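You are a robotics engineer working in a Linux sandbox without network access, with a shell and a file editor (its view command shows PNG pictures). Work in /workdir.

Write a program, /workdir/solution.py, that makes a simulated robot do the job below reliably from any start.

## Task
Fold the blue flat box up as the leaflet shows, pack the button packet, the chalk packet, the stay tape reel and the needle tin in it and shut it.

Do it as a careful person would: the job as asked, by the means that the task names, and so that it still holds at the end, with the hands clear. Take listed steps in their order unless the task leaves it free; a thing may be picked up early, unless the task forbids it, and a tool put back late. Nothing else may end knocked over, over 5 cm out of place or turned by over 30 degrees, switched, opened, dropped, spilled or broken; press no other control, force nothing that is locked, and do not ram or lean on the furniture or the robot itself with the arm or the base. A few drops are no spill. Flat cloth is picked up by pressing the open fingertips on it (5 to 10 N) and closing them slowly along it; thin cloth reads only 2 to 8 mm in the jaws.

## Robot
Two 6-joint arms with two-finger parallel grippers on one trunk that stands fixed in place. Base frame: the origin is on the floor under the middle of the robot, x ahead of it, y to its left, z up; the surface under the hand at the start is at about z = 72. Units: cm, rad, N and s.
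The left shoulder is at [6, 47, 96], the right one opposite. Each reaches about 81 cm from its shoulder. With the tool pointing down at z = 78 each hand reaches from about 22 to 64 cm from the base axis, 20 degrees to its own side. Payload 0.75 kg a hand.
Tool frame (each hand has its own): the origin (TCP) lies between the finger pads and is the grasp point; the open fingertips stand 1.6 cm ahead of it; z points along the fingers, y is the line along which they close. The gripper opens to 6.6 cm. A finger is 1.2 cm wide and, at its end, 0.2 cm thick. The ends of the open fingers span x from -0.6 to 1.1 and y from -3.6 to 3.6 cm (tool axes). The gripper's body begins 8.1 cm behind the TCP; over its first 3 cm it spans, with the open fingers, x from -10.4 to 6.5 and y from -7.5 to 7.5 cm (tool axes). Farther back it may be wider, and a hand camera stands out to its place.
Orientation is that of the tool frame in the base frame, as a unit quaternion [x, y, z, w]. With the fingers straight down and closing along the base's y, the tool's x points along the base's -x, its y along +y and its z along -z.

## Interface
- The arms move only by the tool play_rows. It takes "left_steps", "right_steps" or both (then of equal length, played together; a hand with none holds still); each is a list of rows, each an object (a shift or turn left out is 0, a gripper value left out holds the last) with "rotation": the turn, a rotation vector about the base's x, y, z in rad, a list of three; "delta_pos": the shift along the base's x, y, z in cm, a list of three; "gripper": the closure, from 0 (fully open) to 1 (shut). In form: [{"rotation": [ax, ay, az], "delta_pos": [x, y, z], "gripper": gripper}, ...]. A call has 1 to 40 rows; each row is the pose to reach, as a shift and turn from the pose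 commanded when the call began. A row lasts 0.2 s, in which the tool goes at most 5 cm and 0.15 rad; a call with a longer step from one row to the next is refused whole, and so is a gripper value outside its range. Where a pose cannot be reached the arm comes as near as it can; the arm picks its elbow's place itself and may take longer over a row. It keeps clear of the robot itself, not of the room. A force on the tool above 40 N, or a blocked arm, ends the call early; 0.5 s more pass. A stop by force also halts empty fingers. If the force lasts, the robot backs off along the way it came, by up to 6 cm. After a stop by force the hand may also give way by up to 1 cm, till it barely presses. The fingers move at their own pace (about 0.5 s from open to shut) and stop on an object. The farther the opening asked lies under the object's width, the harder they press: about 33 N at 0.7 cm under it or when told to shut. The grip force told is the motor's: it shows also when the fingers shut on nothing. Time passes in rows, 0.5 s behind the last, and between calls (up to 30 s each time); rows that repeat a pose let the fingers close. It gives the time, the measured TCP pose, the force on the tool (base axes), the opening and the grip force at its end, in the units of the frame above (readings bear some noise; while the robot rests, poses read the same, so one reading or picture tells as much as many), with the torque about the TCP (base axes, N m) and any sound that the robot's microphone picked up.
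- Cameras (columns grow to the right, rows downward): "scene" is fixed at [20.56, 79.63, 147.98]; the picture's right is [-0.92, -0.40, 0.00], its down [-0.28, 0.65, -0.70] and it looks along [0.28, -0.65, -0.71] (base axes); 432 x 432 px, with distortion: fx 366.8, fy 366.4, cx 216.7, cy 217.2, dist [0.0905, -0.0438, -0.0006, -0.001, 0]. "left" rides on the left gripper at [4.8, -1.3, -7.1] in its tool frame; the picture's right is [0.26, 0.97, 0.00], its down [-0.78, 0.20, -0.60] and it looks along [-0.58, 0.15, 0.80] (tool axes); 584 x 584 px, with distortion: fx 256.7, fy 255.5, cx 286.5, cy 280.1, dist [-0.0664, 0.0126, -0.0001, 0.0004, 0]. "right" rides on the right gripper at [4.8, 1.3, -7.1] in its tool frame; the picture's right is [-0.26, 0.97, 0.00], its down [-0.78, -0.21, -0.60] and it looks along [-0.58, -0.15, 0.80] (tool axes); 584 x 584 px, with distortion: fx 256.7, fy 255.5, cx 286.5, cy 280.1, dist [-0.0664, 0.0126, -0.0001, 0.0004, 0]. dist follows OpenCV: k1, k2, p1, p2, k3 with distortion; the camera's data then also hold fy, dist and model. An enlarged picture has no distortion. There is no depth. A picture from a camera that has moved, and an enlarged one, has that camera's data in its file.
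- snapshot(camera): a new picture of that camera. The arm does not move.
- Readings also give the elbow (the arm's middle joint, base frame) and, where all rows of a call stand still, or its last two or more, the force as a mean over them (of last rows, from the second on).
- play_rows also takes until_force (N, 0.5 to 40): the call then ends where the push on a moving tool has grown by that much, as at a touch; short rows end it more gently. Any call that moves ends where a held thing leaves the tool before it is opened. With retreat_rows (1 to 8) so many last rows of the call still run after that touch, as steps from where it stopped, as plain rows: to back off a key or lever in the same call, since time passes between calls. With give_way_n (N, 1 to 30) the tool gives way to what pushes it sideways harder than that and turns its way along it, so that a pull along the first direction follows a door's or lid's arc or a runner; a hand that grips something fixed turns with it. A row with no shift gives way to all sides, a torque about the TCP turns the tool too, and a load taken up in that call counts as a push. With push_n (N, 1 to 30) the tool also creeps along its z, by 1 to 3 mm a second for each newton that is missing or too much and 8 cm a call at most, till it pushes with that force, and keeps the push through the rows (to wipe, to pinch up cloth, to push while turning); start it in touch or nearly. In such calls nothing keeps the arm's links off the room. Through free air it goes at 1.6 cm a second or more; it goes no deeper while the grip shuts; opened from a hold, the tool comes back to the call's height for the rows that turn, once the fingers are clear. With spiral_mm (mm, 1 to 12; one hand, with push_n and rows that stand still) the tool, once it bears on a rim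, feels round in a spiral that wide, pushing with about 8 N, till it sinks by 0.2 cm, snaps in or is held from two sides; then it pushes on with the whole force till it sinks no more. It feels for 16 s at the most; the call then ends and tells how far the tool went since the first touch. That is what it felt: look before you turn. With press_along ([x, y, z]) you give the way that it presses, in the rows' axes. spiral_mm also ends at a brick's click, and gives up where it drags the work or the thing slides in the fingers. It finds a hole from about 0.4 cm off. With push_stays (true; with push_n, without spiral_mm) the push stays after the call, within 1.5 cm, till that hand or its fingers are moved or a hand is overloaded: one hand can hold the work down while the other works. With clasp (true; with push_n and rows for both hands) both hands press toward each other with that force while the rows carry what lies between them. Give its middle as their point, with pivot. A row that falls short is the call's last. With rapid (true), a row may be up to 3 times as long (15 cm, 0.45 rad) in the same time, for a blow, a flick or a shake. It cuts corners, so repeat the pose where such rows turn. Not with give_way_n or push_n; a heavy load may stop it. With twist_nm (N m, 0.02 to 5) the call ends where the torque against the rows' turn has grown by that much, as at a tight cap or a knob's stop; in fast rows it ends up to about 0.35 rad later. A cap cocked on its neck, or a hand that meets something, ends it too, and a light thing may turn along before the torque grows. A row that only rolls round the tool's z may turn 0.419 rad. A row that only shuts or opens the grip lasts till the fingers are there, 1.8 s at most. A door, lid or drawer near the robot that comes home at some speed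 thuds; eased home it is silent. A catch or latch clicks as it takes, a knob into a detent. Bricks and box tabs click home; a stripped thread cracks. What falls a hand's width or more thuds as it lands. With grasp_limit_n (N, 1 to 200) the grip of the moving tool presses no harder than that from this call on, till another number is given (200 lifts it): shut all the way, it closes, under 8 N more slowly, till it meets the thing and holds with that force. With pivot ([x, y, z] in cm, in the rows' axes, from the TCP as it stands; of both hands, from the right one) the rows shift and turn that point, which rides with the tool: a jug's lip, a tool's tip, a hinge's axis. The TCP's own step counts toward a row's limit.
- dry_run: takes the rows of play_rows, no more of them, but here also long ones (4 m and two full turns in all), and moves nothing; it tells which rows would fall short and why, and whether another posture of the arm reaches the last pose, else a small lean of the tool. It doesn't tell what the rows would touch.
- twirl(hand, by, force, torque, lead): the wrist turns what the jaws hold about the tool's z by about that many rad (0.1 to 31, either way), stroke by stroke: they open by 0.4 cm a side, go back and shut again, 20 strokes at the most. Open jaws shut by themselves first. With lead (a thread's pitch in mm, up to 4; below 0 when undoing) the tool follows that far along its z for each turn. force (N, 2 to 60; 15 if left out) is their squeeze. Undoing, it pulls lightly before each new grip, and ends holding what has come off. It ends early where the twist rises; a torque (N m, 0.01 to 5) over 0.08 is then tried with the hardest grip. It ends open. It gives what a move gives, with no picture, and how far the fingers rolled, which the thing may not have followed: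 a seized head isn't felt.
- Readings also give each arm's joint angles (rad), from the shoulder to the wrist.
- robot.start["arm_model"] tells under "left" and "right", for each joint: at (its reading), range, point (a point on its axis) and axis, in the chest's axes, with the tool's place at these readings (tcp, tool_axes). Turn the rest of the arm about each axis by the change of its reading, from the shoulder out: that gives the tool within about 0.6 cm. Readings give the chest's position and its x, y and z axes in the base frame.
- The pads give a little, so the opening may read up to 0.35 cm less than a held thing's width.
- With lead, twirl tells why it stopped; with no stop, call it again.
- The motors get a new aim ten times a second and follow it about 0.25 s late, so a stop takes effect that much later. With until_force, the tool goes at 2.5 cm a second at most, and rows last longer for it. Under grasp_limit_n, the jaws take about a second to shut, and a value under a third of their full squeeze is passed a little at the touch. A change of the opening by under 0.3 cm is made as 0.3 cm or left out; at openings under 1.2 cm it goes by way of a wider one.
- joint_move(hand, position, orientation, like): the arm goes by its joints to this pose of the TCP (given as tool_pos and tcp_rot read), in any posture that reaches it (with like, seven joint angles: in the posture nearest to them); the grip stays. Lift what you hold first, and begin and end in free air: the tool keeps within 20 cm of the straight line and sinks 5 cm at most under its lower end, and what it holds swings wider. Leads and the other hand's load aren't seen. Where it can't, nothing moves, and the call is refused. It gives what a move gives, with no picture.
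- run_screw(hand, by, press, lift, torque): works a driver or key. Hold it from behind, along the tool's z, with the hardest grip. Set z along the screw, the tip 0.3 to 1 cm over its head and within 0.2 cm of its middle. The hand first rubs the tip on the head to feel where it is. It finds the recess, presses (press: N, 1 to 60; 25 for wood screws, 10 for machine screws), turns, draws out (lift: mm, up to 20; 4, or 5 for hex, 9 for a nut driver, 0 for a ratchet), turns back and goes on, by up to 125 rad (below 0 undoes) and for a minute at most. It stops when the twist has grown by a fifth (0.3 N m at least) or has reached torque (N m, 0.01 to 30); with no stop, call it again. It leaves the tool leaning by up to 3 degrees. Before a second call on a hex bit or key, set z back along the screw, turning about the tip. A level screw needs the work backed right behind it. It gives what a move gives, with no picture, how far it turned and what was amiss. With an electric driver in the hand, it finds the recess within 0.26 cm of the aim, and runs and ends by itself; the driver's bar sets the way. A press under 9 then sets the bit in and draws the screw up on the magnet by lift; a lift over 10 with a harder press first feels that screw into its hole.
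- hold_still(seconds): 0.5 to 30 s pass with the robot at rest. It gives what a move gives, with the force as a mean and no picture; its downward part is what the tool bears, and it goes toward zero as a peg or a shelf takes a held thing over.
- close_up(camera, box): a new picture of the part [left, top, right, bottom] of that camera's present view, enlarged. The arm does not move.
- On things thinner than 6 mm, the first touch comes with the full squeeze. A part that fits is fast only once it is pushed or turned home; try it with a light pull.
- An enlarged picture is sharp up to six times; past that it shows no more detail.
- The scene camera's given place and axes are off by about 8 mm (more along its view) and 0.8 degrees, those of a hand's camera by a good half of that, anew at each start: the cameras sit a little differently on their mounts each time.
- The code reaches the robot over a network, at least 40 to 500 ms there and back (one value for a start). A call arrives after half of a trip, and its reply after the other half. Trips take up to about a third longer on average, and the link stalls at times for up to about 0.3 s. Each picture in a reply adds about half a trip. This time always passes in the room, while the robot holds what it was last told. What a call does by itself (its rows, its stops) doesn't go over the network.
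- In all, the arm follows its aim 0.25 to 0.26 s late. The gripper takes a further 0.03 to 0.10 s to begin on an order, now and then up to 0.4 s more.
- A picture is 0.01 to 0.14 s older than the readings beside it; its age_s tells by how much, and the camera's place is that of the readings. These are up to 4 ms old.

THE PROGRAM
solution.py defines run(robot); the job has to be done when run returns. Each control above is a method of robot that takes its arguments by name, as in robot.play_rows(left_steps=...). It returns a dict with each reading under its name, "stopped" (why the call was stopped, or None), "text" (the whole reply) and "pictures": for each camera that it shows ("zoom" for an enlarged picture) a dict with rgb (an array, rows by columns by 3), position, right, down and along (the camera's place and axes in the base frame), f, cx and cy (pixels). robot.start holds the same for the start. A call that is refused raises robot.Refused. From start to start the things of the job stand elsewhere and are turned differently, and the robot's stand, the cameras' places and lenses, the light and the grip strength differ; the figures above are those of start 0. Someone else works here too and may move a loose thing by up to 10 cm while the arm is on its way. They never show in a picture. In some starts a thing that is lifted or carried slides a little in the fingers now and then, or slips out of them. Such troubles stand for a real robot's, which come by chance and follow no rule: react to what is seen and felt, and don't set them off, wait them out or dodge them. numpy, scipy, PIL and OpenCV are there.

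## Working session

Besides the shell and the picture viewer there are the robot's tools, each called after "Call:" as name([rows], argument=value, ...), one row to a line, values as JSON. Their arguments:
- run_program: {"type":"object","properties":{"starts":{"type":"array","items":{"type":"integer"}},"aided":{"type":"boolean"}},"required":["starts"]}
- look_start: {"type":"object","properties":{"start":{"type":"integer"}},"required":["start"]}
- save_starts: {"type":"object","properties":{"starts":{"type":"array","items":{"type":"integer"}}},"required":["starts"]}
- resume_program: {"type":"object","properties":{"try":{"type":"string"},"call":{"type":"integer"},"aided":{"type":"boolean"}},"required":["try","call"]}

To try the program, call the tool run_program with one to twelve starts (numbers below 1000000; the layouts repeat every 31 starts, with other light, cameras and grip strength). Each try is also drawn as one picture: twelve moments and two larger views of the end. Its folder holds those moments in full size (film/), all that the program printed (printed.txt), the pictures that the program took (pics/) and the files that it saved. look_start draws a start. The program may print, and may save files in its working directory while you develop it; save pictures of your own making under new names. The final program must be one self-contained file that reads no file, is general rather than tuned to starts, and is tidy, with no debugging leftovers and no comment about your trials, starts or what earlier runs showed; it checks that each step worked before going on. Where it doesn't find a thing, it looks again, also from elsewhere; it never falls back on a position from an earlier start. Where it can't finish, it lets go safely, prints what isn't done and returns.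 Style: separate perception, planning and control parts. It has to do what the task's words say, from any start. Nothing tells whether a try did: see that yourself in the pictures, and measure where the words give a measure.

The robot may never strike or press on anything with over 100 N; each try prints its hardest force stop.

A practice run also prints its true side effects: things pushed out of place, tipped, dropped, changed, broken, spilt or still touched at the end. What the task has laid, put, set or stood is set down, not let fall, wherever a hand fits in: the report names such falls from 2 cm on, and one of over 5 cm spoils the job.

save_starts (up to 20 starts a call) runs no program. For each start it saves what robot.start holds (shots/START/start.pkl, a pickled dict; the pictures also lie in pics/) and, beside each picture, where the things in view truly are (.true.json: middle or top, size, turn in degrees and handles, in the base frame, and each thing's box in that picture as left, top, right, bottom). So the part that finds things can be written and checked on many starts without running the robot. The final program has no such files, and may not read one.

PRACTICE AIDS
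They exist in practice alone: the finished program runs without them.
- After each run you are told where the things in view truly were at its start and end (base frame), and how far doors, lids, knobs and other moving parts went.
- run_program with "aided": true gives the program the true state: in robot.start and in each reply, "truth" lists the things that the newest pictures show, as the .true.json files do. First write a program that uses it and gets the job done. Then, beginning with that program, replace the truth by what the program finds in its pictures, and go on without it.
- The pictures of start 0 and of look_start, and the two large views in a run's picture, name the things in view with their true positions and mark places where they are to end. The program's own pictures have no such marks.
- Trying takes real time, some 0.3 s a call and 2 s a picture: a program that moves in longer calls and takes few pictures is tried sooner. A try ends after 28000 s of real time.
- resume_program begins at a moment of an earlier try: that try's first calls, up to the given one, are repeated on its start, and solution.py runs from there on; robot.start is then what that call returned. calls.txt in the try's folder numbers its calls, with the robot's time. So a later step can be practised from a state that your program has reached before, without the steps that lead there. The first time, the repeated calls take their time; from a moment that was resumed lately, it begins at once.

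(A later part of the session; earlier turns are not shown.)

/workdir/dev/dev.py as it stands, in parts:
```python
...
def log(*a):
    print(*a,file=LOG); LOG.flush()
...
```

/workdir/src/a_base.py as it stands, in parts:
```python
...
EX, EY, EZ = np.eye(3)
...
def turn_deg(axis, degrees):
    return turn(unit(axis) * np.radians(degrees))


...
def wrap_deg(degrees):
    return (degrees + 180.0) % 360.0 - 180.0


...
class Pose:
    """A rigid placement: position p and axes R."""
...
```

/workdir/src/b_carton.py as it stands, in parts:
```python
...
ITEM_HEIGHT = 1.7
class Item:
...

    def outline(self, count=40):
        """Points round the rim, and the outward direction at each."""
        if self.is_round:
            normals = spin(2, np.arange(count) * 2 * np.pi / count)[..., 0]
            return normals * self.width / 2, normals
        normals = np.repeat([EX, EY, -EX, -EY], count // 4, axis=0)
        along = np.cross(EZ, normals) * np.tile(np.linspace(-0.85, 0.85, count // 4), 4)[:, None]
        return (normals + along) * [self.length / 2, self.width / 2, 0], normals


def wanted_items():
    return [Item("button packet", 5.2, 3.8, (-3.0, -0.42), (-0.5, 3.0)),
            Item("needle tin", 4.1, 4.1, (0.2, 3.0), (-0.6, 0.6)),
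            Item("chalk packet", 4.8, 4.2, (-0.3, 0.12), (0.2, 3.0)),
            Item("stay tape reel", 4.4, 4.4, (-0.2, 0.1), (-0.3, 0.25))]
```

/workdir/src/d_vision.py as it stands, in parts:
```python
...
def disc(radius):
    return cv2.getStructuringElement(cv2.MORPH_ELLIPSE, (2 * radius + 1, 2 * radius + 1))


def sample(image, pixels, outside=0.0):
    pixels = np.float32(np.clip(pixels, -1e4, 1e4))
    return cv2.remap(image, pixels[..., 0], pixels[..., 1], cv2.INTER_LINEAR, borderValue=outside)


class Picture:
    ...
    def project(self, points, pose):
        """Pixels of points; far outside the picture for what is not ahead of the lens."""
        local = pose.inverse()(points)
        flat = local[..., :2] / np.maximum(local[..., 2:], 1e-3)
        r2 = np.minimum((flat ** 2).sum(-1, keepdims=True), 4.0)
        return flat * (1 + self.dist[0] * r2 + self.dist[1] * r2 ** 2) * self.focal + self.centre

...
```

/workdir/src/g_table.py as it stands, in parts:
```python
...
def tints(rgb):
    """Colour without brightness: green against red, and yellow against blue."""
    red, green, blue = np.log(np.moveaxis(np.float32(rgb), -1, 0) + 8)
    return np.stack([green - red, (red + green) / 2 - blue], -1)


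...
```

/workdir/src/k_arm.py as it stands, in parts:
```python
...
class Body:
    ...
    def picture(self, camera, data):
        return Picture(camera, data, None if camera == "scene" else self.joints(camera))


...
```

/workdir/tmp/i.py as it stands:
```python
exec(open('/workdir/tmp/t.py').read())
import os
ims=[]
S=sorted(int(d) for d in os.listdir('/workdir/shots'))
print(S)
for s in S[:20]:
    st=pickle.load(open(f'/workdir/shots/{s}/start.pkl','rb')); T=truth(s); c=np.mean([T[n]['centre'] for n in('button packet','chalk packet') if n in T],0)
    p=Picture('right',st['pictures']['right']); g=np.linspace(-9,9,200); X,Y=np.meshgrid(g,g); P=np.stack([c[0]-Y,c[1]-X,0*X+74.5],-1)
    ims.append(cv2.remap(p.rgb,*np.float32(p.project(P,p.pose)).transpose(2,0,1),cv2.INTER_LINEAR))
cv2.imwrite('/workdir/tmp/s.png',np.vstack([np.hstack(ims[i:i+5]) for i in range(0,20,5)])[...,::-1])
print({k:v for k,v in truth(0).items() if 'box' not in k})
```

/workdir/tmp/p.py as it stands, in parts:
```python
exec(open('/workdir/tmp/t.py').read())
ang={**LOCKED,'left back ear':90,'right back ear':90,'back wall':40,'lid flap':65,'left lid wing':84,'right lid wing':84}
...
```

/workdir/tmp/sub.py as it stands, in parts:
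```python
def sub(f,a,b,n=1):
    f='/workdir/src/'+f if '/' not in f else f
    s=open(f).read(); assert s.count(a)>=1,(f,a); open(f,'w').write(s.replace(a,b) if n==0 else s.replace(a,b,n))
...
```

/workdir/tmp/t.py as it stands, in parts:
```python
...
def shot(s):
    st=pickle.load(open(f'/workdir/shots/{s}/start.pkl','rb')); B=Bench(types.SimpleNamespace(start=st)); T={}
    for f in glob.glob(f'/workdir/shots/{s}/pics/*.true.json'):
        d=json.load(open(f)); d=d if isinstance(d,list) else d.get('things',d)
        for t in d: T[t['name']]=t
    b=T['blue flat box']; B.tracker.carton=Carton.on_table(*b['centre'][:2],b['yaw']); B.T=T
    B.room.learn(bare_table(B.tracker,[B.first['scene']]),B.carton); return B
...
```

```bash
cd /workdir; cat src/j_moves.py
```

```text
# ---------------------------------------------------------------- planning: the folding moves

FLIPS = (1, -1)
LOWEST_PINCH, RAISED = 43.0, 33.0
SPRUNG = {"front wall": 52.0, "wall top": 58.0, "inner wall": 35.0, "left side": 85.0, "right side": 85.0}


def rest_after(peak, held=False):
    """The angle to which a crease springs back; it keeps more of a fold that is held for a while."""
    return max(0.0, (0.66 if held else 0.57) * (peak - 13))


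def between(a, b, share):
    return Carton(a.pose.toward(b.pose, share),
                  {name: a.angles[name] + share * (b.angles[name] - a.angles[name]) for name in FOLDS})


def morph(*cartons, step=6.0):
    """States that lead through the given ones, at most so many degrees apart."""
    states = [cartons[0]]
    for a, b in zip(cartons, cartons[1:]):
        change = max([abs(a.angles[name] - b.angles[name]) for name in FOLDS] + [6 * pose_gap(a.pose, b.pose)])
        states += [between(a, b, share) for share in np.linspace(0, 1, int(change / step) + 2)[1:]]
    return states


class Hold:
    """A pinch on a panel: the point of its rim, the way in from there, how deep, and any extra thickness."""

    def __init__(self, panel, rim, inward, depth, thickness=0.0):
        self.panel, self.depth, self.thickness = panel, depth, thickness
        self.rim, self.inward = np.array([*rim, thickness / 2]), unit([*inward, 0.0])

    def pose(self, carton, flip):
        return carton.placements()[self.panel] @ tool_at(self.rim + self.depth * self.inward, self.inward, flip * EZ)

    def point(self, carton):
        return carton.placements()[self.panel](self.rim)


def end_hold(name, depth):
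    panel = PANELS[name]
    return Hold(name, (panel.hinge + panel.length * panel.out)[:2], -panel.out[:2], depth)


def ear_hold(name):
    panel = PANELS[name]
    side = np.sign(panel.hinge[0])
    return Hold(name, (side * 13.7, panel.hinge[1] + 3.4 * panel.out[1]), (-side, 0), 2.0)


def wall_hold(depth):
    return Hold("front wall", (0, -12.1), (0, 1), depth, thickness=0.7)


class Leg:
    """A stretch of a pinched move: its states, the force to bear down with, and a press and a pause at its end."""

    def __init__(self, states, bear=None, lift=None, stage=5, press=None, pause=0.0):
        self.states, self.bear, self.lift, self.stage, self.press, self.pause = states, bear, lift, stage, press, pause


def pinch_way(carton, hold, flip, legs, beyond=(), **details):
    """Pinch the panel and lead it along the legs; one that lies lower than they begin is scooped up first."""
    states = [state for leg in legs for state in leg.states]
    first = hold.pose(states[0], flip)
    slant = np.linalg.norm(rotvec_of(first.R @ hold.pose(carton, flip).R.T))
    scoop = hold.depth * np.tan(slant) if slant > 0.1 else 0.0
    opening = 2.0 + hold.thickness + scoop
    aside = flip * first.R[:, 1] * (opening / 2 - 0.65 if scoop else 0.0)
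    entry = first.shifted(hold.point(carton) - hold.point(states[0]) + aside)
    poses = [entry] + [hold.pose(state, flip) for state in states] + [pose for pose, _ in beyond]
    return Way(poses, [carton] + states + [state for _, state in beyond], hold.depth + 3, hold=hold, flip=flip,
               legs=legs, opening=opening, scoops=scoop > 0, **details)


def pry_pose(crease, inset, lean, opening, flip, lift=0.0):
    """One fingertip stands on the parent panel by the crease, the other by the rim of the panel to be raised."""
    across, up = np.array([cosd(lean), 0, sind(lean)]), np.array([-sind(lean), 0, cosd(lean)])
    return crease @ tool_at(np.array([-inset, 0, CARD / 2 + lift]) + across * opening / 2, -up, flip * across)


def pry_course(length, inset, angle, leans):
    """The panel's angle and the fingers' opening at each lean, if its rim does not slip on the finger."""
    angles = np.arange(angle, 140.0, 0.5)
    span = np.array([inset + length * cosd(angles), length * sind(angles) - CARD / 2])
    seat = span[:, 0] @ [-sind(leans[0]), cosd(leans[0])]
    openings = np.sqrt(np.maximum((span ** 2).sum(0) - seat ** 2, 0.01))
    needed = np.maximum.accumulate(np.degrees(np.arctan2(span[1], span[0]) - np.arctan2(seat, openings)))
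    return np.interp(leans, needed, angles), np.interp(leans, needed, openings)


def pry_ways(carton, name):
    """Clamp the panel's rim against a finger that holds its parent down, and lean the hand over that finger."""
    crease, angle, length = carton.crease(name), carton.angles[name], PANELS[name].length
    inset = 0.8 if angle < 8 else min(2.0, 5.9 - length * cosd(angle))
    ways = []
    for last, cost in ((45, 0.0), (34, 0.3)):
        leans = np.linspace(-np.degrees(CARD / (inset + length)) if angle < 8 else -0.7, last, 7)
        angles, openings = pry_course(length, inset, angle, leans)
        ways += [Way([pry_pose(crease, inset, *key, flip) for key in zip(leans, openings)],
                     [carton.changed({name: reached}) for reached in angles], cost=cost, name=name, crease=crease,
                     inset=inset, flip=flip, leans=leans, openings=openings) for flip in FLIPS]
    return ways


def entries(name, angle):
    """Angles at which a pinch may take a panel that lies at this one, each with its deepest hold and its cost."""
    length = PANELS[name].length
    options = [(max(angle, LOWEST_PINCH), 0.0)] + [(angle + slant, slant ** 2 / 4000) for slant in (22, 38)
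                                                   if angle + slant < 92]
    return [(end_hold(name, min(length - 1.4, (length * sind(angle) - 0.75) / sind(entry))), entry, cost)
            for entry, cost in options]


def bend_ways(carton, name, peak, pause=0.0):
    """Pinch a panel at its far rim and fold it to the peak, the table taking the load."""
    top = carton.changed({name: peak})
    rest = carton.changed({name: max(carton.angles[name], rest_after(peak, pause > 0), LOWEST_PINCH)})
    return [pinch_way(carton, hold, flip, [Leg(morph(carton.changed({name: entry}), top), bear=6, pause=pause),
                                           Leg(morph(top, rest), bear=5, stage=20)], cost=cost)
            for hold, entry, cost in entries(name, carton.angles[name]) for flip in FLIPS]


def ear_ways(carton, name, peak=156.0):
    """Twist an ear in; its side is leant out meanwhile, so that the carton digs in rather than turns along."""
    side, angle = PANELS[name].parent, carton.angles[name]
    leant = carton.changed({side: 66.0, name: angle + 15})
    top = leant.changed({name: peak})
    legs = [Leg(morph(carton, leant, top), bear=6, pause=15.0),
            Leg(morph(top, carton.changed({name: rest_after(peak - 10, True)})), bear=4, stage=20)]
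    return [pinch_way(carton, ear_hold(name), flip, legs) for flip in FLIPS]


def pitched(carton, wall, angle):
    """The tray tipped over a wall's crease, with that wall flat on the table."""
    crease = carton.crease(wall)
    return carton.changed({wall: angle}, Pose.about(crease.p, crease.R[:, 1] * np.radians(angle)) @ carton.pose)


def propped(carton, pitch, slope):
    """The tray tipped forward and raised, standing on the far end of its sloping front flaps."""
    crease = carton.crease("front wall")
    length = sum(PANELS[name].length for name in lineage("inner wall"))
    hinge = crease([length * (1 - cosd(slope)), 0, length * sind(slope)])
    tipped = Pose(hinge - crease.p) @ Pose.about(crease.p, crease.R[:, 1] * np.radians(pitch))
    return carton.changed({"front wall": pitch - slope}, tipped @ carton.pose)


def front_wall_ways(carton, peak=88.0):
    """Hold a side, stand the tray on the end of its front flaps and press it down, which folds the front wall up."""
    angle = carton.angles["front wall"]
    rise = [propped(carton, *key) for key in np.linspace((0, -angle), (45 + angle, 45), 9)]
    keys = np.vstack([np.linspace((45 + angle, 45), (peak - 6, 32), 8), np.linspace((peak - 6, 32), (peak, 0), 7)[1:]])
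    rest = rest_after(peak + 4, True)
    back = [pitched(carton, "front wall", pitch) for pitch in np.linspace(peak, rest, 5)]
    legs = [Leg(rise, stage=8), Leg([propped(carton, *key) for key in keys], stage=3, press=18, pause=10.0),
            Leg(back + [state.changed({"front wall": rest}) for state in (
                pitched(carton, "front wall", pitch) for pitch in np.linspace(rest, 0, 8)[1:])], lift=0.3, stage=20)]
    ways = []
    for name, side in (("left side", -1), ("right side", 1)):
        for slant in (35, 45):
            inward, depth = np.array([-side * cosd(slant), -sind(slant)]), 2.0 / cosd(slant)
            hold = Hold(name, np.array([side * 11.85, -5.9]) - depth * inward, inward, depth)
            ways += [pinch_way(carton, hold, flip, legs) for flip in FLIPS]
    return ways


def wall_top_fold_ways(carton):
    """Pinch the inner wall and the wall top as one, and fold them over against the sloping front wall."""
    wall = max(carton.angles["front wall"], 45.0)
    top = carton.changed({"front wall": 62.0, "wall top": 90.0, "inner wall": 0.0})
    rest = top.changed({"front wall": wall, "wall top": rest_after(85, True)})
    legs = [Leg(morph(carton, top), bear=9, lift=0.0, stage=4, pause=8.0), Leg(morph(top, rest), stage=20)]
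    return [pinch_way(carton, end_hold("inner wall", 5.0), flip, legs) for flip in FLIPS]


def back_wall_ways(carton, peak=88.0):
    """Hold the double wall and tip the tray up over the back wall, which stays on the table."""
    rest = rest_after(peak)
    rise = [pitched(carton, "back wall", pitch).changed({"back wall": max(pitch, carton.angles["back wall"])})
            for pitch in np.linspace(0, peak, 17)]
    back = [pitched(carton, "back wall", pitch).changed({"back wall": max(pitch, rest)})
            for pitch in np.linspace(peak, 0, 14)]
    legs = [Leg(rise[:4], stage=3), Leg(rise[3:], bear=12, stage=2, pause=15.0), Leg(back, lift=0.3, stage=20)]
    return [pinch_way(carton, wall_hold(3.2), flip, legs) for flip in FLIPS]


def fork_pose(crease, flip, finger, point, elevation, opening):
    """The outer (1) or inner (-1) fingertip is at the point (outward, up) of a section across the crease."""
    across = np.array([sind(elevation), 0, cosd(elevation)])
    middle = np.array([point[0], 0, point[1]]) - finger * across * opening / 2
    return crease @ tool_at(middle, [cosd(elevation), 0, -sind(elevation)], -flip * across)


def rolled_front(carton, total):
    """The upright front wall with its inner wall turned so far from lying flat."""
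    top = np.interp(total, [90, 160, 200, 240, 270], [0, 55, 72, 85, 90])
    return carton.changed({"front wall": 90.0, "wall top": top, "inner wall": total - 90 - top})


def on_inner_wall(total, out):
    """The point (outward, up) on the rolled inner wall's upper face, so far from its crease."""
    carton = rolled_front(Carton(Pose()), total)
    point = carton.placements()["inner wall"](PANELS["inner wall"].hinge + [0, -out, -CARD / 2])
    return carton.crease("front wall").inverse()(point)[[0, 2]]


# The pinch is eased into a push: finger at work, turn of the inner wall, place on it, tool's elevation, opening.
ROLL_KEYS = [(1, 163, 2.9, 17, 0.3), (1, 181, 2.9, 20, 1.6), (1, 185, 2.9, 45, 2.2), (1, 187, 2.9, 70, 2.3),
             (1, 190, 2.9, 97, 2.3), (1, 190, 2.9, 97, 0.0), (-1, 190, 3.1, 72, 0.0), (-1, 190, 3.1, 72, 2.6),
             (-1, 192, 3.1, 76, 5.4), (-1, 213, 3.1, 85, 4.4), (-1, 232, 3.5, 90, 3.4), (-1, 245, 4.2, 90, 2.7)]


def roll_ways(carton):
    """Pinch the inner wall, lead it over the ears, then push it down with one finger while the other backs the wall."""
    crease, over = carton.crease("front wall"), rolled_front(carton, ROLL_KEYS[0][1])
    legs = [Leg(morph(carton, over), lift=0.0, stage=5, press=11)]
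    ways = []
    for flip in FLIPS:
        keys = [(finger, on_inner_wall(total, out), elevation, opening)
                for finger, total, out, elevation, opening in ROLL_KEYS]
        beyond = [(fork_pose(crease, flip, *key), rolled_front(carton, row[1])) for key, row in zip(keys, ROLL_KEYS)]
        ways.append(pinch_way(carton, end_hold("inner wall", 1.6), flip, legs, beyond, keys=keys, crease=crease))
    return ways


def squeeze_ways(carton):
    """Straddle the double wall low down."""
    crease = carton.crease("front wall")
    return [Way([fork_pose(crease, flip, 1, (CARD / 2, 0.8), 90, 1.0)], [carton], 6.5, flip=flip, crease=crease)
            for flip in FLIPS]


def wall_top_ways(carton):
    """Stand both fingertips on the top of the double wall."""
    crease = carton.crease("front wall")
    return [Way([crease @ tool_at(np.array([-0.55, 0, 5.5]), -EZ, flip * EY)], [carton], 4.0) for flip in FLIPS]


def slid(carton, goal, about_yaw):
    """The carton's poses on the way to the goal, turning by about so much."""
    middle = rim_points(carton).mean(0)
    travel = (goal @ carton.pose.inverse())(middle) - middle
    yaw = about_yaw + wrap_deg(goal.yaw - carton.pose.yaw - about_yaw)
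    shares = np.linspace(0, 1, int(max(abs(yaw) / 6, np.linalg.norm(travel) / 1.5)) + 2)
    return [Pose(shift, R) @ carton.pose for R, shift in zip(*slide(carton, travel, yaw, shares))]


def carry_ways(carton, goal, yaw):
    """Slide the carton to the goal, holding it by the double wall or a raised side."""
    grips = [entry for name in SIDES if carton.angles[name] > RAISED for entry in entries(name, carton.angles[name])]
    if is_rolled(carton):
        grips = [(wall_hold(2.5), carton.angles["front wall"], -0.2)] + grips
    poses, ways = slid(carton, goal, yaw), []
    for hold, entry, cost in grips:
        low, upright = {hold.panel: entry}, {hold.panel: entry if entry > 72 else 85.0}
        legs = [Leg(morph(carton.changed(low), carton.changed(upright)), stage=20),
                Leg([carton.changed(upright, pose) for pose in poses], lift=0.3, stage=40),
                Leg(morph(carton.changed(upright, goal), carton.changed(low, goal)), lift=0.15, stage=20)]
        ways += [pinch_way(carton, hold, flip, legs, cost=cost, carrying=hold.pose(legs[1].states[0], flip))
                 for flip in FLIPS]
    return ways


def drag_ways(carton, goal, yaw):
    """Slide the blank to the goal, without turning it, by pressing on its floor."""
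    poses = slid(carton, goal, yaw)
    tools = [tool_at(EZ * CARD / 2, -EZ, across) for across in (EX, -EX, EY, -EY)]
    return [Way([pose @ tool for pose in poses], [carton.changed(pose=pose) for pose in poses],
                carrying=carton.pose @ tool) for tool in tools]


# ---------------------------------------------------------------- planning: the leaflet's steps

class Move:
    """One handling of the carton: the skill that does it, how to plan it, and the folds that it should leave."""

    def __init__(self, skill, name, plan, outcome, goal=None):
        self.skill, self.name, self.plan, self.outcome, self.goal = skill, name, plan, outcome, goal
        self.key = (skill, name)


def flap_moves(carton, tries, name, wanted, peak):
    """What a flap needs next; each try that falls short makes a little less do."""
    angle = carton.angles[name]
    if angle < RAISED:
        return [Move("pry", name, lambda c: pry_ways(c, name), {name: 20 if angle < 8 else 42})]
    if angle < wanted - 3 * tries["pinch", name]:
        return [Move("pinch", name, lambda c: bend_ways(c, name, peak, 30.0), {name: rest_after(peak, True)})]
    return []


def due_moves(carton, tries, locked):
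    """The moves, in any order, that the first unfinished step of the folding calls for."""
    angles = carton.angles
    if not is_rolled(carton):
        sides = [move for name in SIDES for move in flap_moves(carton, tries, name, 82, 141)]
        ears = [Move("pinch", name, lambda c, name=name: ear_ways(c, name), {name: 88}) for name in EARS
                if angles[name] < (86 if "back" in name else 78) - 3 * tries["pinch", name]]
        slope = sum(angles[name] for name in lineage("inner wall"))
        if slope < 30 and sides + ears:
            return sides or ears
        if slope < 36:
            return [Move("pinch", "front wall", front_wall_ways, {"front wall": 46})]
        if slope < angles["front wall"] + 22:
            return [Move("pinch", "wall top", wall_top_fold_ways, {"wall top": 45})]
        return [Move("roll", "inner wall", roll_ways, LOCKED)]
    if not locked and tries["press", "wall top"] > tries["squeeze", "inner wall"]:
        return [Move("squeeze", "inner wall", squeeze_ways, LOCKED)]
    if not locked:
        return [Move("press", "wall top", wall_top_ways, LOCKED)]
    flaps = [move for name in WINGS for move in flap_moves(carton, tries, name, 84, 141)]
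    flaps += flap_moves(carton, tries, "lid flap", 55, 110)
    if flaps and angles["back wall"] < 20:
        return flaps
    if angles["back wall"] < 28:
        return [Move("pinch", "back wall", back_wall_ways, {"back wall": 40})]
    return []


def foreseen(carton, tries, locked, first, count):
    """The first move and those likely to follow it, each with the carton as it will find it."""
    sequence, tries, move = [], tries.copy(), first
    while move and len(sequence) < count:
        sequence.append((move, carton))
        carton, locked = carton.changed(move.outcome), locked or move.skill == "press"
        tries[move.key] += 1
        due = due_moves(carton, tries, locked)
        move = min(due, key=lambda other: other.name != move.name, default=None)
    return sequence


def site_scores(sites, linkage, sequences):
    """Scores each site by how many moves of some sequence, from the first on, it suits."""
    scores = np.zeros(len(sites.yaws))
    for sequence in sequences:
        ease, score = np.ones(len(scores)), np.zeros(len(scores))
        for index, (move, carton) in enumerate(sequence):
            ease = np.minimum(ease, sites.ease(move.plan(carton), linkage, ease > 0.1))
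            score += np.clip(ease / 0.5, 0, 1) * (1.0 if index else 3.0)
        scores = np.maximum(scores, score)
    return scores


def relocation(carton, room, linkage, start, rate):
    """The move that takes the carton to the site that is rated best, or on the way there; None if there is none."""
    for skill, plan, sites in (("pinch", carry_ways, Sites(carton, room)), ("drag", drag_ways, Sites(carton, room, [0]))):
        tools = [way.carrying for way in plan(carton, carton.pose, 0) if easiest([way], linkage, room, start)[2] > 0]
        scores = rate(sites) if tools and len(sites.yaws) else np.zeros(1)
        if scores.max() < 0.5:
            continue
        best = np.argmax(scores - 0.005 * sites.distances())
        nearness = -0.01 * sites.distances(sites.travels[best], sites.yaws[best])
        merits = np.where(scores > 0.5, scores - 0.005 * sites.distances(), nearness)
        access = sites.access(tools, linkage)
        merits = np.where(access > 0.1, merits + np.minimum(access, 0.4), -np.inf)
        for index in np.argsort(-merits)[:8]:
            goal, yaw = sites.pose(index), sites.yaws[index]
            if access[index] > 0.1 and easiest(plan(carton, goal, yaw), linkage, room, start)[2] > 0.05:
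                return Move(skill, "floor", lambda c: plan(c, goal, yaw), {}, goal)
    return None


def next_move(carton, tries, locked, room, linkage, start):
    """The due move that is easiest where the carton lies, else a relocation; None when all folding is done."""
    due = due_moves(carton, tries, locked)
    if not due:
        return None
    eases = [easiest(move.plan(carton), linkage, room, start)[2] for move in due]
    move = next((move for move, ease in zip(due, eases) if ease > 0.2), None)
    if move is None:
        sequences = [foreseen(carton, tries, locked, first, 7) for first in due[:2]]
        move = relocation(carton, room, linkage, start, lambda sites: site_scores(sites, linkage, sequences))
    if move is None and max(eases) < 0:
        raise Trouble(f"there is no room to work on the {due[0].name}")
    return move or due[np.argmax(eases)]
```

```bash
cd /workdir; python3 tmp/i.py | cut -c1-2500; cat sheet.py
```

```text
[0, 1, 2, 3, 4, 5, 6, 7, 8, 9, 10, 11, 12, 13, 14, 15, 16, 17, 18, 19]
{'button packet': {'name': 'button packet', 'centre': [59.9, -22.7, 73.6], 'size': [5.2, 3.8, 1.7], 'yaw': 144.0, 'tilt': 0, 'foot_top_z': [72.8, 74.5]}, 'chalk packet': {'name': 'chalk packet', 'centre': [47.9, -24.5, 73.6], 'size': [4.8, 4.2, 1.7], 'yaw': 144.0, 'tilt': 0, 'foot_top_z': [72.8, 74.5], 'box': [-22, 186, -10, 193]}, 'stay tape reel': {'name': 'stay tape reel', 'centre': [53.0, -17.6, 73.6], 'size': [4.4, 4.4, 1.7], 'yaw': 144.0, 'tilt': 0, 'foot_top_z': [72.8, 74.5]}, 'needle tin': {'name': 'needle tin', 'centre': [54.8, -29.6, 73.6], 'size': [4.1, 4.1, 1.7], 'yaw': 144.0, 'tilt': 0, 'foot_top_z': [72.8, 74.5]}, 'trimmings board': {'name': 'trimmings board', 'centre': [53.9, -23.6, 72.4], 'size': [17.0, 17.0, 0.8], 'yaw': 144.0, 'tilt':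 0, 'foot_top_z': [72.0, 72.8], 'box': [-23, 164, 70, 309]}}
#!/usr/bin/env python3
"""sheet.py [run-substring] [pattern...] : contact sheet of the pictures of the last (or given) run -> tmp/s.png"""
import sys,glob,os,argparse
from PIL import Image,ImageDraw
ap=argparse.ArgumentParser(); ap.add_argument('-r',default=''); ap.add_argument('-c',type=int,default=3); ap.add_argument('-s',type=int,default=440); ap.add_argument('-o',default='tmp/s.png'); ap.add_argument('-g',type=float,default=1.0); ap.add_argument('-q',action='store_true'); ap.add_argument('pat',nargs='*')
a=ap.parse_args()
d=sorted([x for x in glob.glob('/workdir/runs/*') if a.r in os.path.basename(x)],key=lambda x:int(os.path.basename(x).split('_')[0]))[-1]
fs=[f for f in sorted(glob.glob(d+'/pics/*.png')) if not os.path.basename(f).startswith('000')]+sorted(glob.glob(d+'/v_*.png'))+sorted(glob.glob(d+'/v_*.jpg'))
if a.pat: fs=[f for f in fs if any(p in os.path.basename(f) for p in a.pat)]
if not a.q and os.path.exists(d+'/log.txt'): print(open(d+'/log.txt').read())
print(d,len(fs))
if fs:
    n=len(fs); c=min(a.c,n); W=Image.new('RGB',(c*a.s,((n+c-1)//c)*a.s))
    for i,f in enumerate(fs):
        im=Image.open(f).convert('RGB').resize((a.s,a.s),Image.LANCZOS)
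        if a.g!=1: im=im.point(lambda v:255*(v/255)**a.g)
        ImageDraw.Draw(im).text((3,3),os.path.basename(f)[:-4],fill=(255,255,0)); W.paste(im,((i%c)*a.s,(i//c)*a.s))
    W.save('/workdir/'+a.o)
```

View /workdir/tmp/s.png

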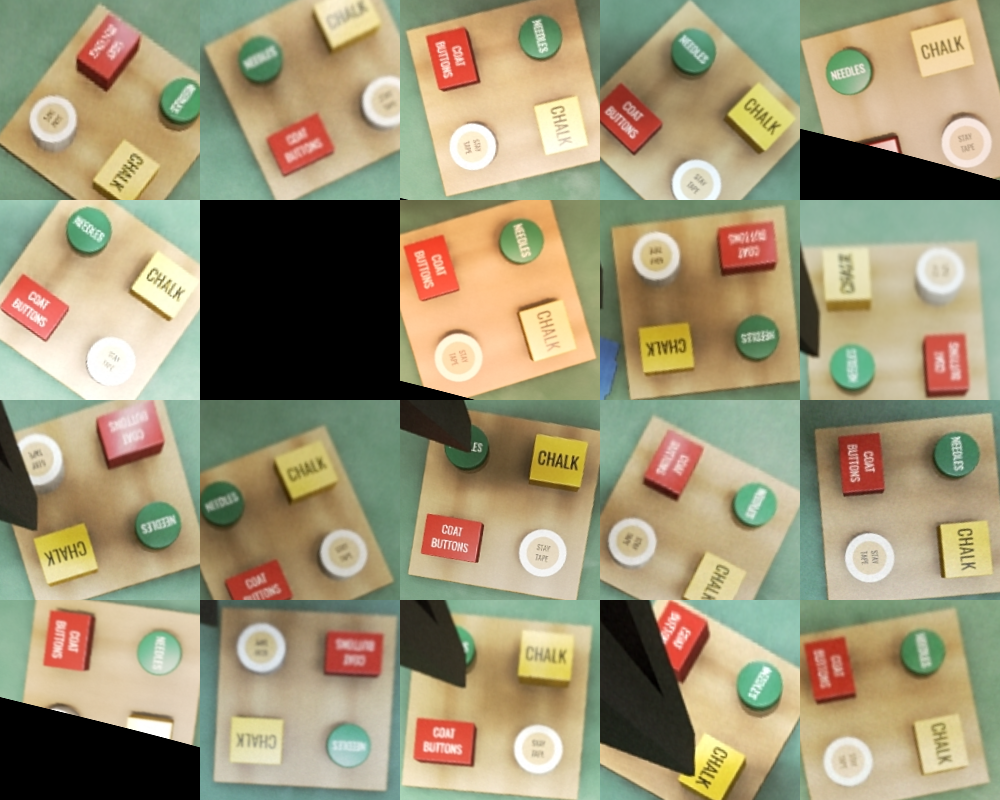

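```bash
cd /workdir; cat tmp/sub.py; cat > src/g_things.py <<'EOF'


# ---------------------------------------------------------------- perception: the things to be packed

class TopView:
    """A picture laid out on the level plane of the items' tops, round a point, with the run of its edges."""

    STEP = 0.12

    def __init__(self, picture, camera, middle, radius):
        span = np.arange(-radius - 4, radius + 4, self.STEP)
        self.corner, self.middle, self.radius = middle + [span[0], span[0], 0], middle, radius
        offsets = np.stack(np.meshgrid(span, span, [0.0]), -1)[:, :, 0]
        pixels = picture.project(middle + offsets + ITEM_HEIGHT * EZ, camera)
        rgb = sample(picture.smooth, pixels)
        self.tint = tints(rgb)
        self.open = cv2.erode(np.float32(sample(picture.fingers, pixels, 1.0) < 0.1), disc(2))
        shades = np.dstack([np.log(rgb.mean(-1) + 8), 2 * self.tint])
        dx, dy = (cv2.Sobel(shades, cv2.CV_32F, *order) / 8 for order in ((1, 0), (0, 1)))
        xx, xy, yy = ((a * b).sum(-1) for a, b in ((dx, dx), (dx, dy), (dy, dy)))
        self.runs = np.dstack([xx - yy, 2 * xy]) * (self.open / (xx + yy + 0.02 ** 2))[..., None]
        self.within = np.linalg.norm(offsets, axis=-1) < radius

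    def match(self, item, yaw):
        """For each cell, how well the item's rim runs along edges there, if the colour inside it is the item's."""
        half = int(3.5 / self.STEP)
        points, normals = (a @ turn_deg(EZ, yaw).T for a in item.outline(120))
        rim, face = np.zeros((2 * half + 1,) * 2 + (2,), np.float32), np.zeros((2 * half + 1,) * 2, np.float32)
        doubled = np.column_stack([normals[:, 0] ** 2 - normals[:, 1] ** 2, 2 * normals[:, 0] * normals[:, 1]])
        np.add.at(rim, tuple(np.int32(points[:, 1::-1] / self.STEP + half + 0.5).T), doubled / len(points))
        np.add.at(face, tuple(np.int32((points - 0.35 * normals)[:, 1::-1] / self.STEP + half + 0.5).T), 1 / len(points))
        edges = sum(cv2.filter2D(self.runs[..., k], -1, rim[..., k]) for k in (0, 1))
        coloured = cv2.filter2D(np.float32(item.has_tint(self.tint)) * self.open, -1, face)
        return edges * np.clip(coloured / 0.7, 0, 1) * self.within

    def find(self, item):
        """The item's likeliest pose, and a score from 0 to 1 for it."""
        def best_of(yaws):
            return max((*cv2.minMaxLoc(self.match(item, yaw))[1::2], yaw) for yaw in yaws)

        score, cell, yaw = best_of([0] if item.is_round else range(0, 180, 6))
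        if not item.is_round:
            score, cell, yaw = best_of(yaw + np.arange(-3.0, 4.0, 1.5))
        return Pose(self.corner + [*np.array(cell) * self.STEP, 0], turn_deg(EZ, yaw)), score
EOF
python3 - <<'EOF'
exec(open('/workdir/tmp/sub.py').read())
sub('b_carton.py','''    def outline(self, count=40):''','''    def has_tint(self, tint):
        return cv2.inRange(tint, *zip(self.green, self.yellow)) > 0

    def outline(self, count=40):''') if False else None
EOF
cat > tmp/i2.py <<'EOF'
exec(open('/workdir/tmp/t.py').read())
ims=[]
for s in range(20):
    B=shot(s); T=B.T; c=np.mean([T[n]['centre'] for n in('button packet','chalk packet','needle tin','stay tape reel') if n in T],0); c[2]=72.8
    p=B.first['right']; t0=time.time(); V=TopView(p,p.pose,c,13); o=[]; D=[]
    for it in wanted_items():
        P,sc=V.find(it); t=T.get(it.name); ring=P(it.outline()[0]*0.85); cells=np.int32((ring-V.corner)[:,:2]/V.STEP); tt=np.median(V.tint[cells[:,1],cells[:,0]],0)
        d=P.p[:2]-t['centre'][:2] if t else np.zeros(2); 
        o.append(f"{it.name[:4]} {sc:.2f} ({d[0]:4.1f},{d[1]:4.1f}{'' if it.is_round or not t else ',%3.0f'%(wrap_deg(2*(P.yaw-t['yaw']))/2)}) t{tt[0]:5.2f},{tt[1]:5.2f}")
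    print(f'{s:2d}',' | '.join(o),f'{time.time()-t0:.1f}')
EOF
```

```text
def sub(f,a,b,n=1):
    f='/workdir/src/'+f if '/' not in f else f
    s=open(f).read(); assert s.count(a)>=1,(f,a); open(f,'w').write(s.replace(a,b) if n==0 else s.replace(a,b,n))
def between(f,a,b,new):
    f='/workdir/src/'+f if '/' not in f else f
    s=open(f).read(); i=s.index(a); j=s.index(b,i) if b else len(s); open(f,'w').write(s[:i]+new+s[j:])
```

```bash
cd /workdir; python3 - <<'EOF'
exec(open('/workdir/tmp/sub.py').read())
sub('b_carton.py','''    def outline(self, count=40):''','''    def has_tint(self, tint):
        low, high = zip(self.green, self.yellow)
        return ((tint > low) & (tint < high)).all(-1)

    def outline(self, count=40):''')
EOF
mv src/g_things.py src/g_tt_things.py; python3 tmp/i2.py
```

```text
 0 butt 0.90 (-1.3,-1.9,  0) t-0.74, 0.54 | need 0.96 (-0.9,-1.5) t 0.39, 0.15 | chal 0.93 (-0.6,-1.5,  0) t-0.08, 0.40 | stay 0.97 (-0.9,-1.8) t-0.03, 0.06 1.5
 1 butt 0.97 ( 1.6,-2.5,  4) t-0.90, 0.66 | need 0.97 ( 1.2,-2.1) t 0.38, 0.13 | chal 0.79 ( 2.2,-1.9,  5) t-0.06, 0.24 | stay 0.96 ( 2.3,-2.4) t-0.02, 0.05 1.5
 2 butt 0.97 ( 0.4,-1.0, -0) t-0.99, 0.76 | need 0.98 ( 0.5,-0.5) t 0.29, 0.17 | chal 0.75 ( 0.8,-0.2, -4) t-0.03, 0.23 | stay 0.97 ( 0.9,-0.8) t-0.00, 0.01 1.5
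 3 butt 0.98 (-0.8, 0.6, -8) t-1.03, 0.74 | need 0.98 (-1.5,-0.3) t 0.42, 0.05 | chal 0.92 (-2.3, 0.4, -6) t-0.03, 0.61 | stay 0.99 (-1.6, 1.1) t 0.04,-0.03 1.5
 4 butt 0.12 (-0.6,-1.5, 86) t 0.00, 0.00 | need 0.99 (-0.6,-0.6) t 0.38, 0.15 | chal 0.94 (-0.5,-0.8, -2) t-0.12, 0.35 | stay 0.94 (-0.8,-0.8) t-0.07, 0.07 1.5
 5 butt 0.98 ( 1.0, 0.0, -7) t-0.73, 0.43 | need 0.98 ( 0.4,-0.6) t 0.47, 0.04 | chal 0.66 (-0.4, 0.3, 82) t-0.01, 0.24 | stay 0.90 ( 0.2, 0.6) t-0.00, 0.00 1.5
 6 butt 0.00 (-11.3,-19.0, 61) t 0.00, 0.00 | need 0.00 (-19.0,-22.8) t 0.00, 0.00 | chal 0.00 (-22.8,-15.0, 61) t 0.00, 0.00 | stay 0.00 (-15.0,-11.3) t 0.00, 0.00 1.5
 7 butt 0.99 (-0.1, 0.8,  0) t-1.01, 0.89 | need 0.98 ( 0.2, 1.1) t 0.24, 0.36 | chal 0.94 ( 0.1, 1.1,  0) t-0.09, 0.37 | stay 0.99 ( 0.1, 0.8) t-0.02, 0.13 1.5
 8 butt 0.96 ( 0.0,-0.6, -0) t-0.79, 0.58 | need 0.98 ( 0.2,-0.3) t 0.29, 0.25 | chal 0.94 ( 0.7,-0.6, -4) t-0.13, 1.08 | stay 0.98 ( 0.4,-0.8) t-0.03, 0.08 1.5
 9 butt 0.94 (-2.0, 0.4, -1) t-0.72, 0.52 | need 0.98 (-1.5, 0.2) t 0.47, 0.01 | chal 0.78 (-1.8, 0.3, -2) t-0.03, 0.22 | stay 0.92 (-2.0, 0.4) t 0.01, 0.01 1.5
10 butt 0.76 ( 1.2, 0.4,  2) t-0.49, 0.21 | need 0.99 ( 1.0,-0.0) t 0.46, 0.06 | chal 0.93 ( 0.3,-0.2,  4) t-0.06, 0.76 | stay 0.50 ( 0.6, 0.1) t-0.01, 0.05 1.4
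11 butt 0.99 (-2.3, 1.9, -4) t-1.01, 0.76 | need 0.98 (-2.3, 1.3) t 0.33, 0.21 | chal 0.83 (-3.0, 1.1, -4) t-0.08, 0.57 | stay 0.98 (-3.1, 1.9) t-0.02, 0.05 1.4
12 butt 0.98 (-0.0,-0.8,  2) t-0.88, 0.64 | need 0.66 (-0.3,-0.5) t 0.32, 0.26 | chal 0.97 ( 0.1,-0.2,  0) t-0.11, 1.13 | stay 0.98 ( 0.2,-0.5) t-0.00, 0.01 1.5
13 butt 0.94 (-2.2, 0.3, -1) t-0.65, 0.43 | need 0.96 (-2.4, 0.8) t 0.32, 0.06 | chal 0.88 (-2.0, 0.7, -1) t-0.06, 0.33 | stay 0.98 (-1.9, 0.4) t-0.02, 0.04 1.5
14 butt 0.98 (-0.9,-1.0,  2) t-1.01, 0.72 | need 0.98 (-0.4,-1.1) t 0.46, 0.03 | chal 0.95 (-0.5,-1.5,  2) t-0.06, 0.46 | stay 0.97 (-0.7,-1.4) t 0.00, 0.01 1.5
15 butt 0.97 ( 0.5,-0.9,  0) t-0.86, 0.63 | need 0.87 ( 0.7,-0.5) t 0.28, 0.05 | chal 0.55 (11.0, 2.0,  0) t-0.09, 0.23 | stay 0.50 ( 7.8,-9.9) t 0.11, 0.12 1.5
16 butt 0.97 ( 0.1,-0.3,  0) t-0.93, 0.62 | need 0.98 ( 0.3,-0.3) t 0.29,-0.06 | chal 0.91 ( 0.3,-0.7,  0) t-0.03, 0.27 | stay 0.98 ( 0.2,-0.5) t 0.02,-0.02 1.5
17 butt 0.97 ( 0.2, 0.4, -2) t-0.90, 0.67 | need 0.29 (-9.2, 6.5) t 0.22, 0.04 | chal 0.81 (-0.1, 0.3, -2) t-0.07, 0.54 | stay 0.98 ( 0.0, 0.6) t-0.00, 0.01 1.5
18 butt 0.63 (-0.1, 0.7,  2) t-0.91, 0.62 | need 0.98 (-0.1, 0.5) t 0.51,-0.01 | chal 0.79 (-0.3, 0.3,  4) t-0.08, 0.88 | stay 0.37 ( 3.3,-11.6) t 0.28, 0.08 1.7
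19 butt 0.96 (-0.7, 1.2, -0) t-0.96, 0.85 | need 0.97 (-0.7, 1.3) t 0.36, 0.21 | chal 0.89 (-0.5, 1.4, -0) t-0.06, 0.29 | stay 0.98 (-0.5, 1.3) t 0.00, 0.03 1.5
```

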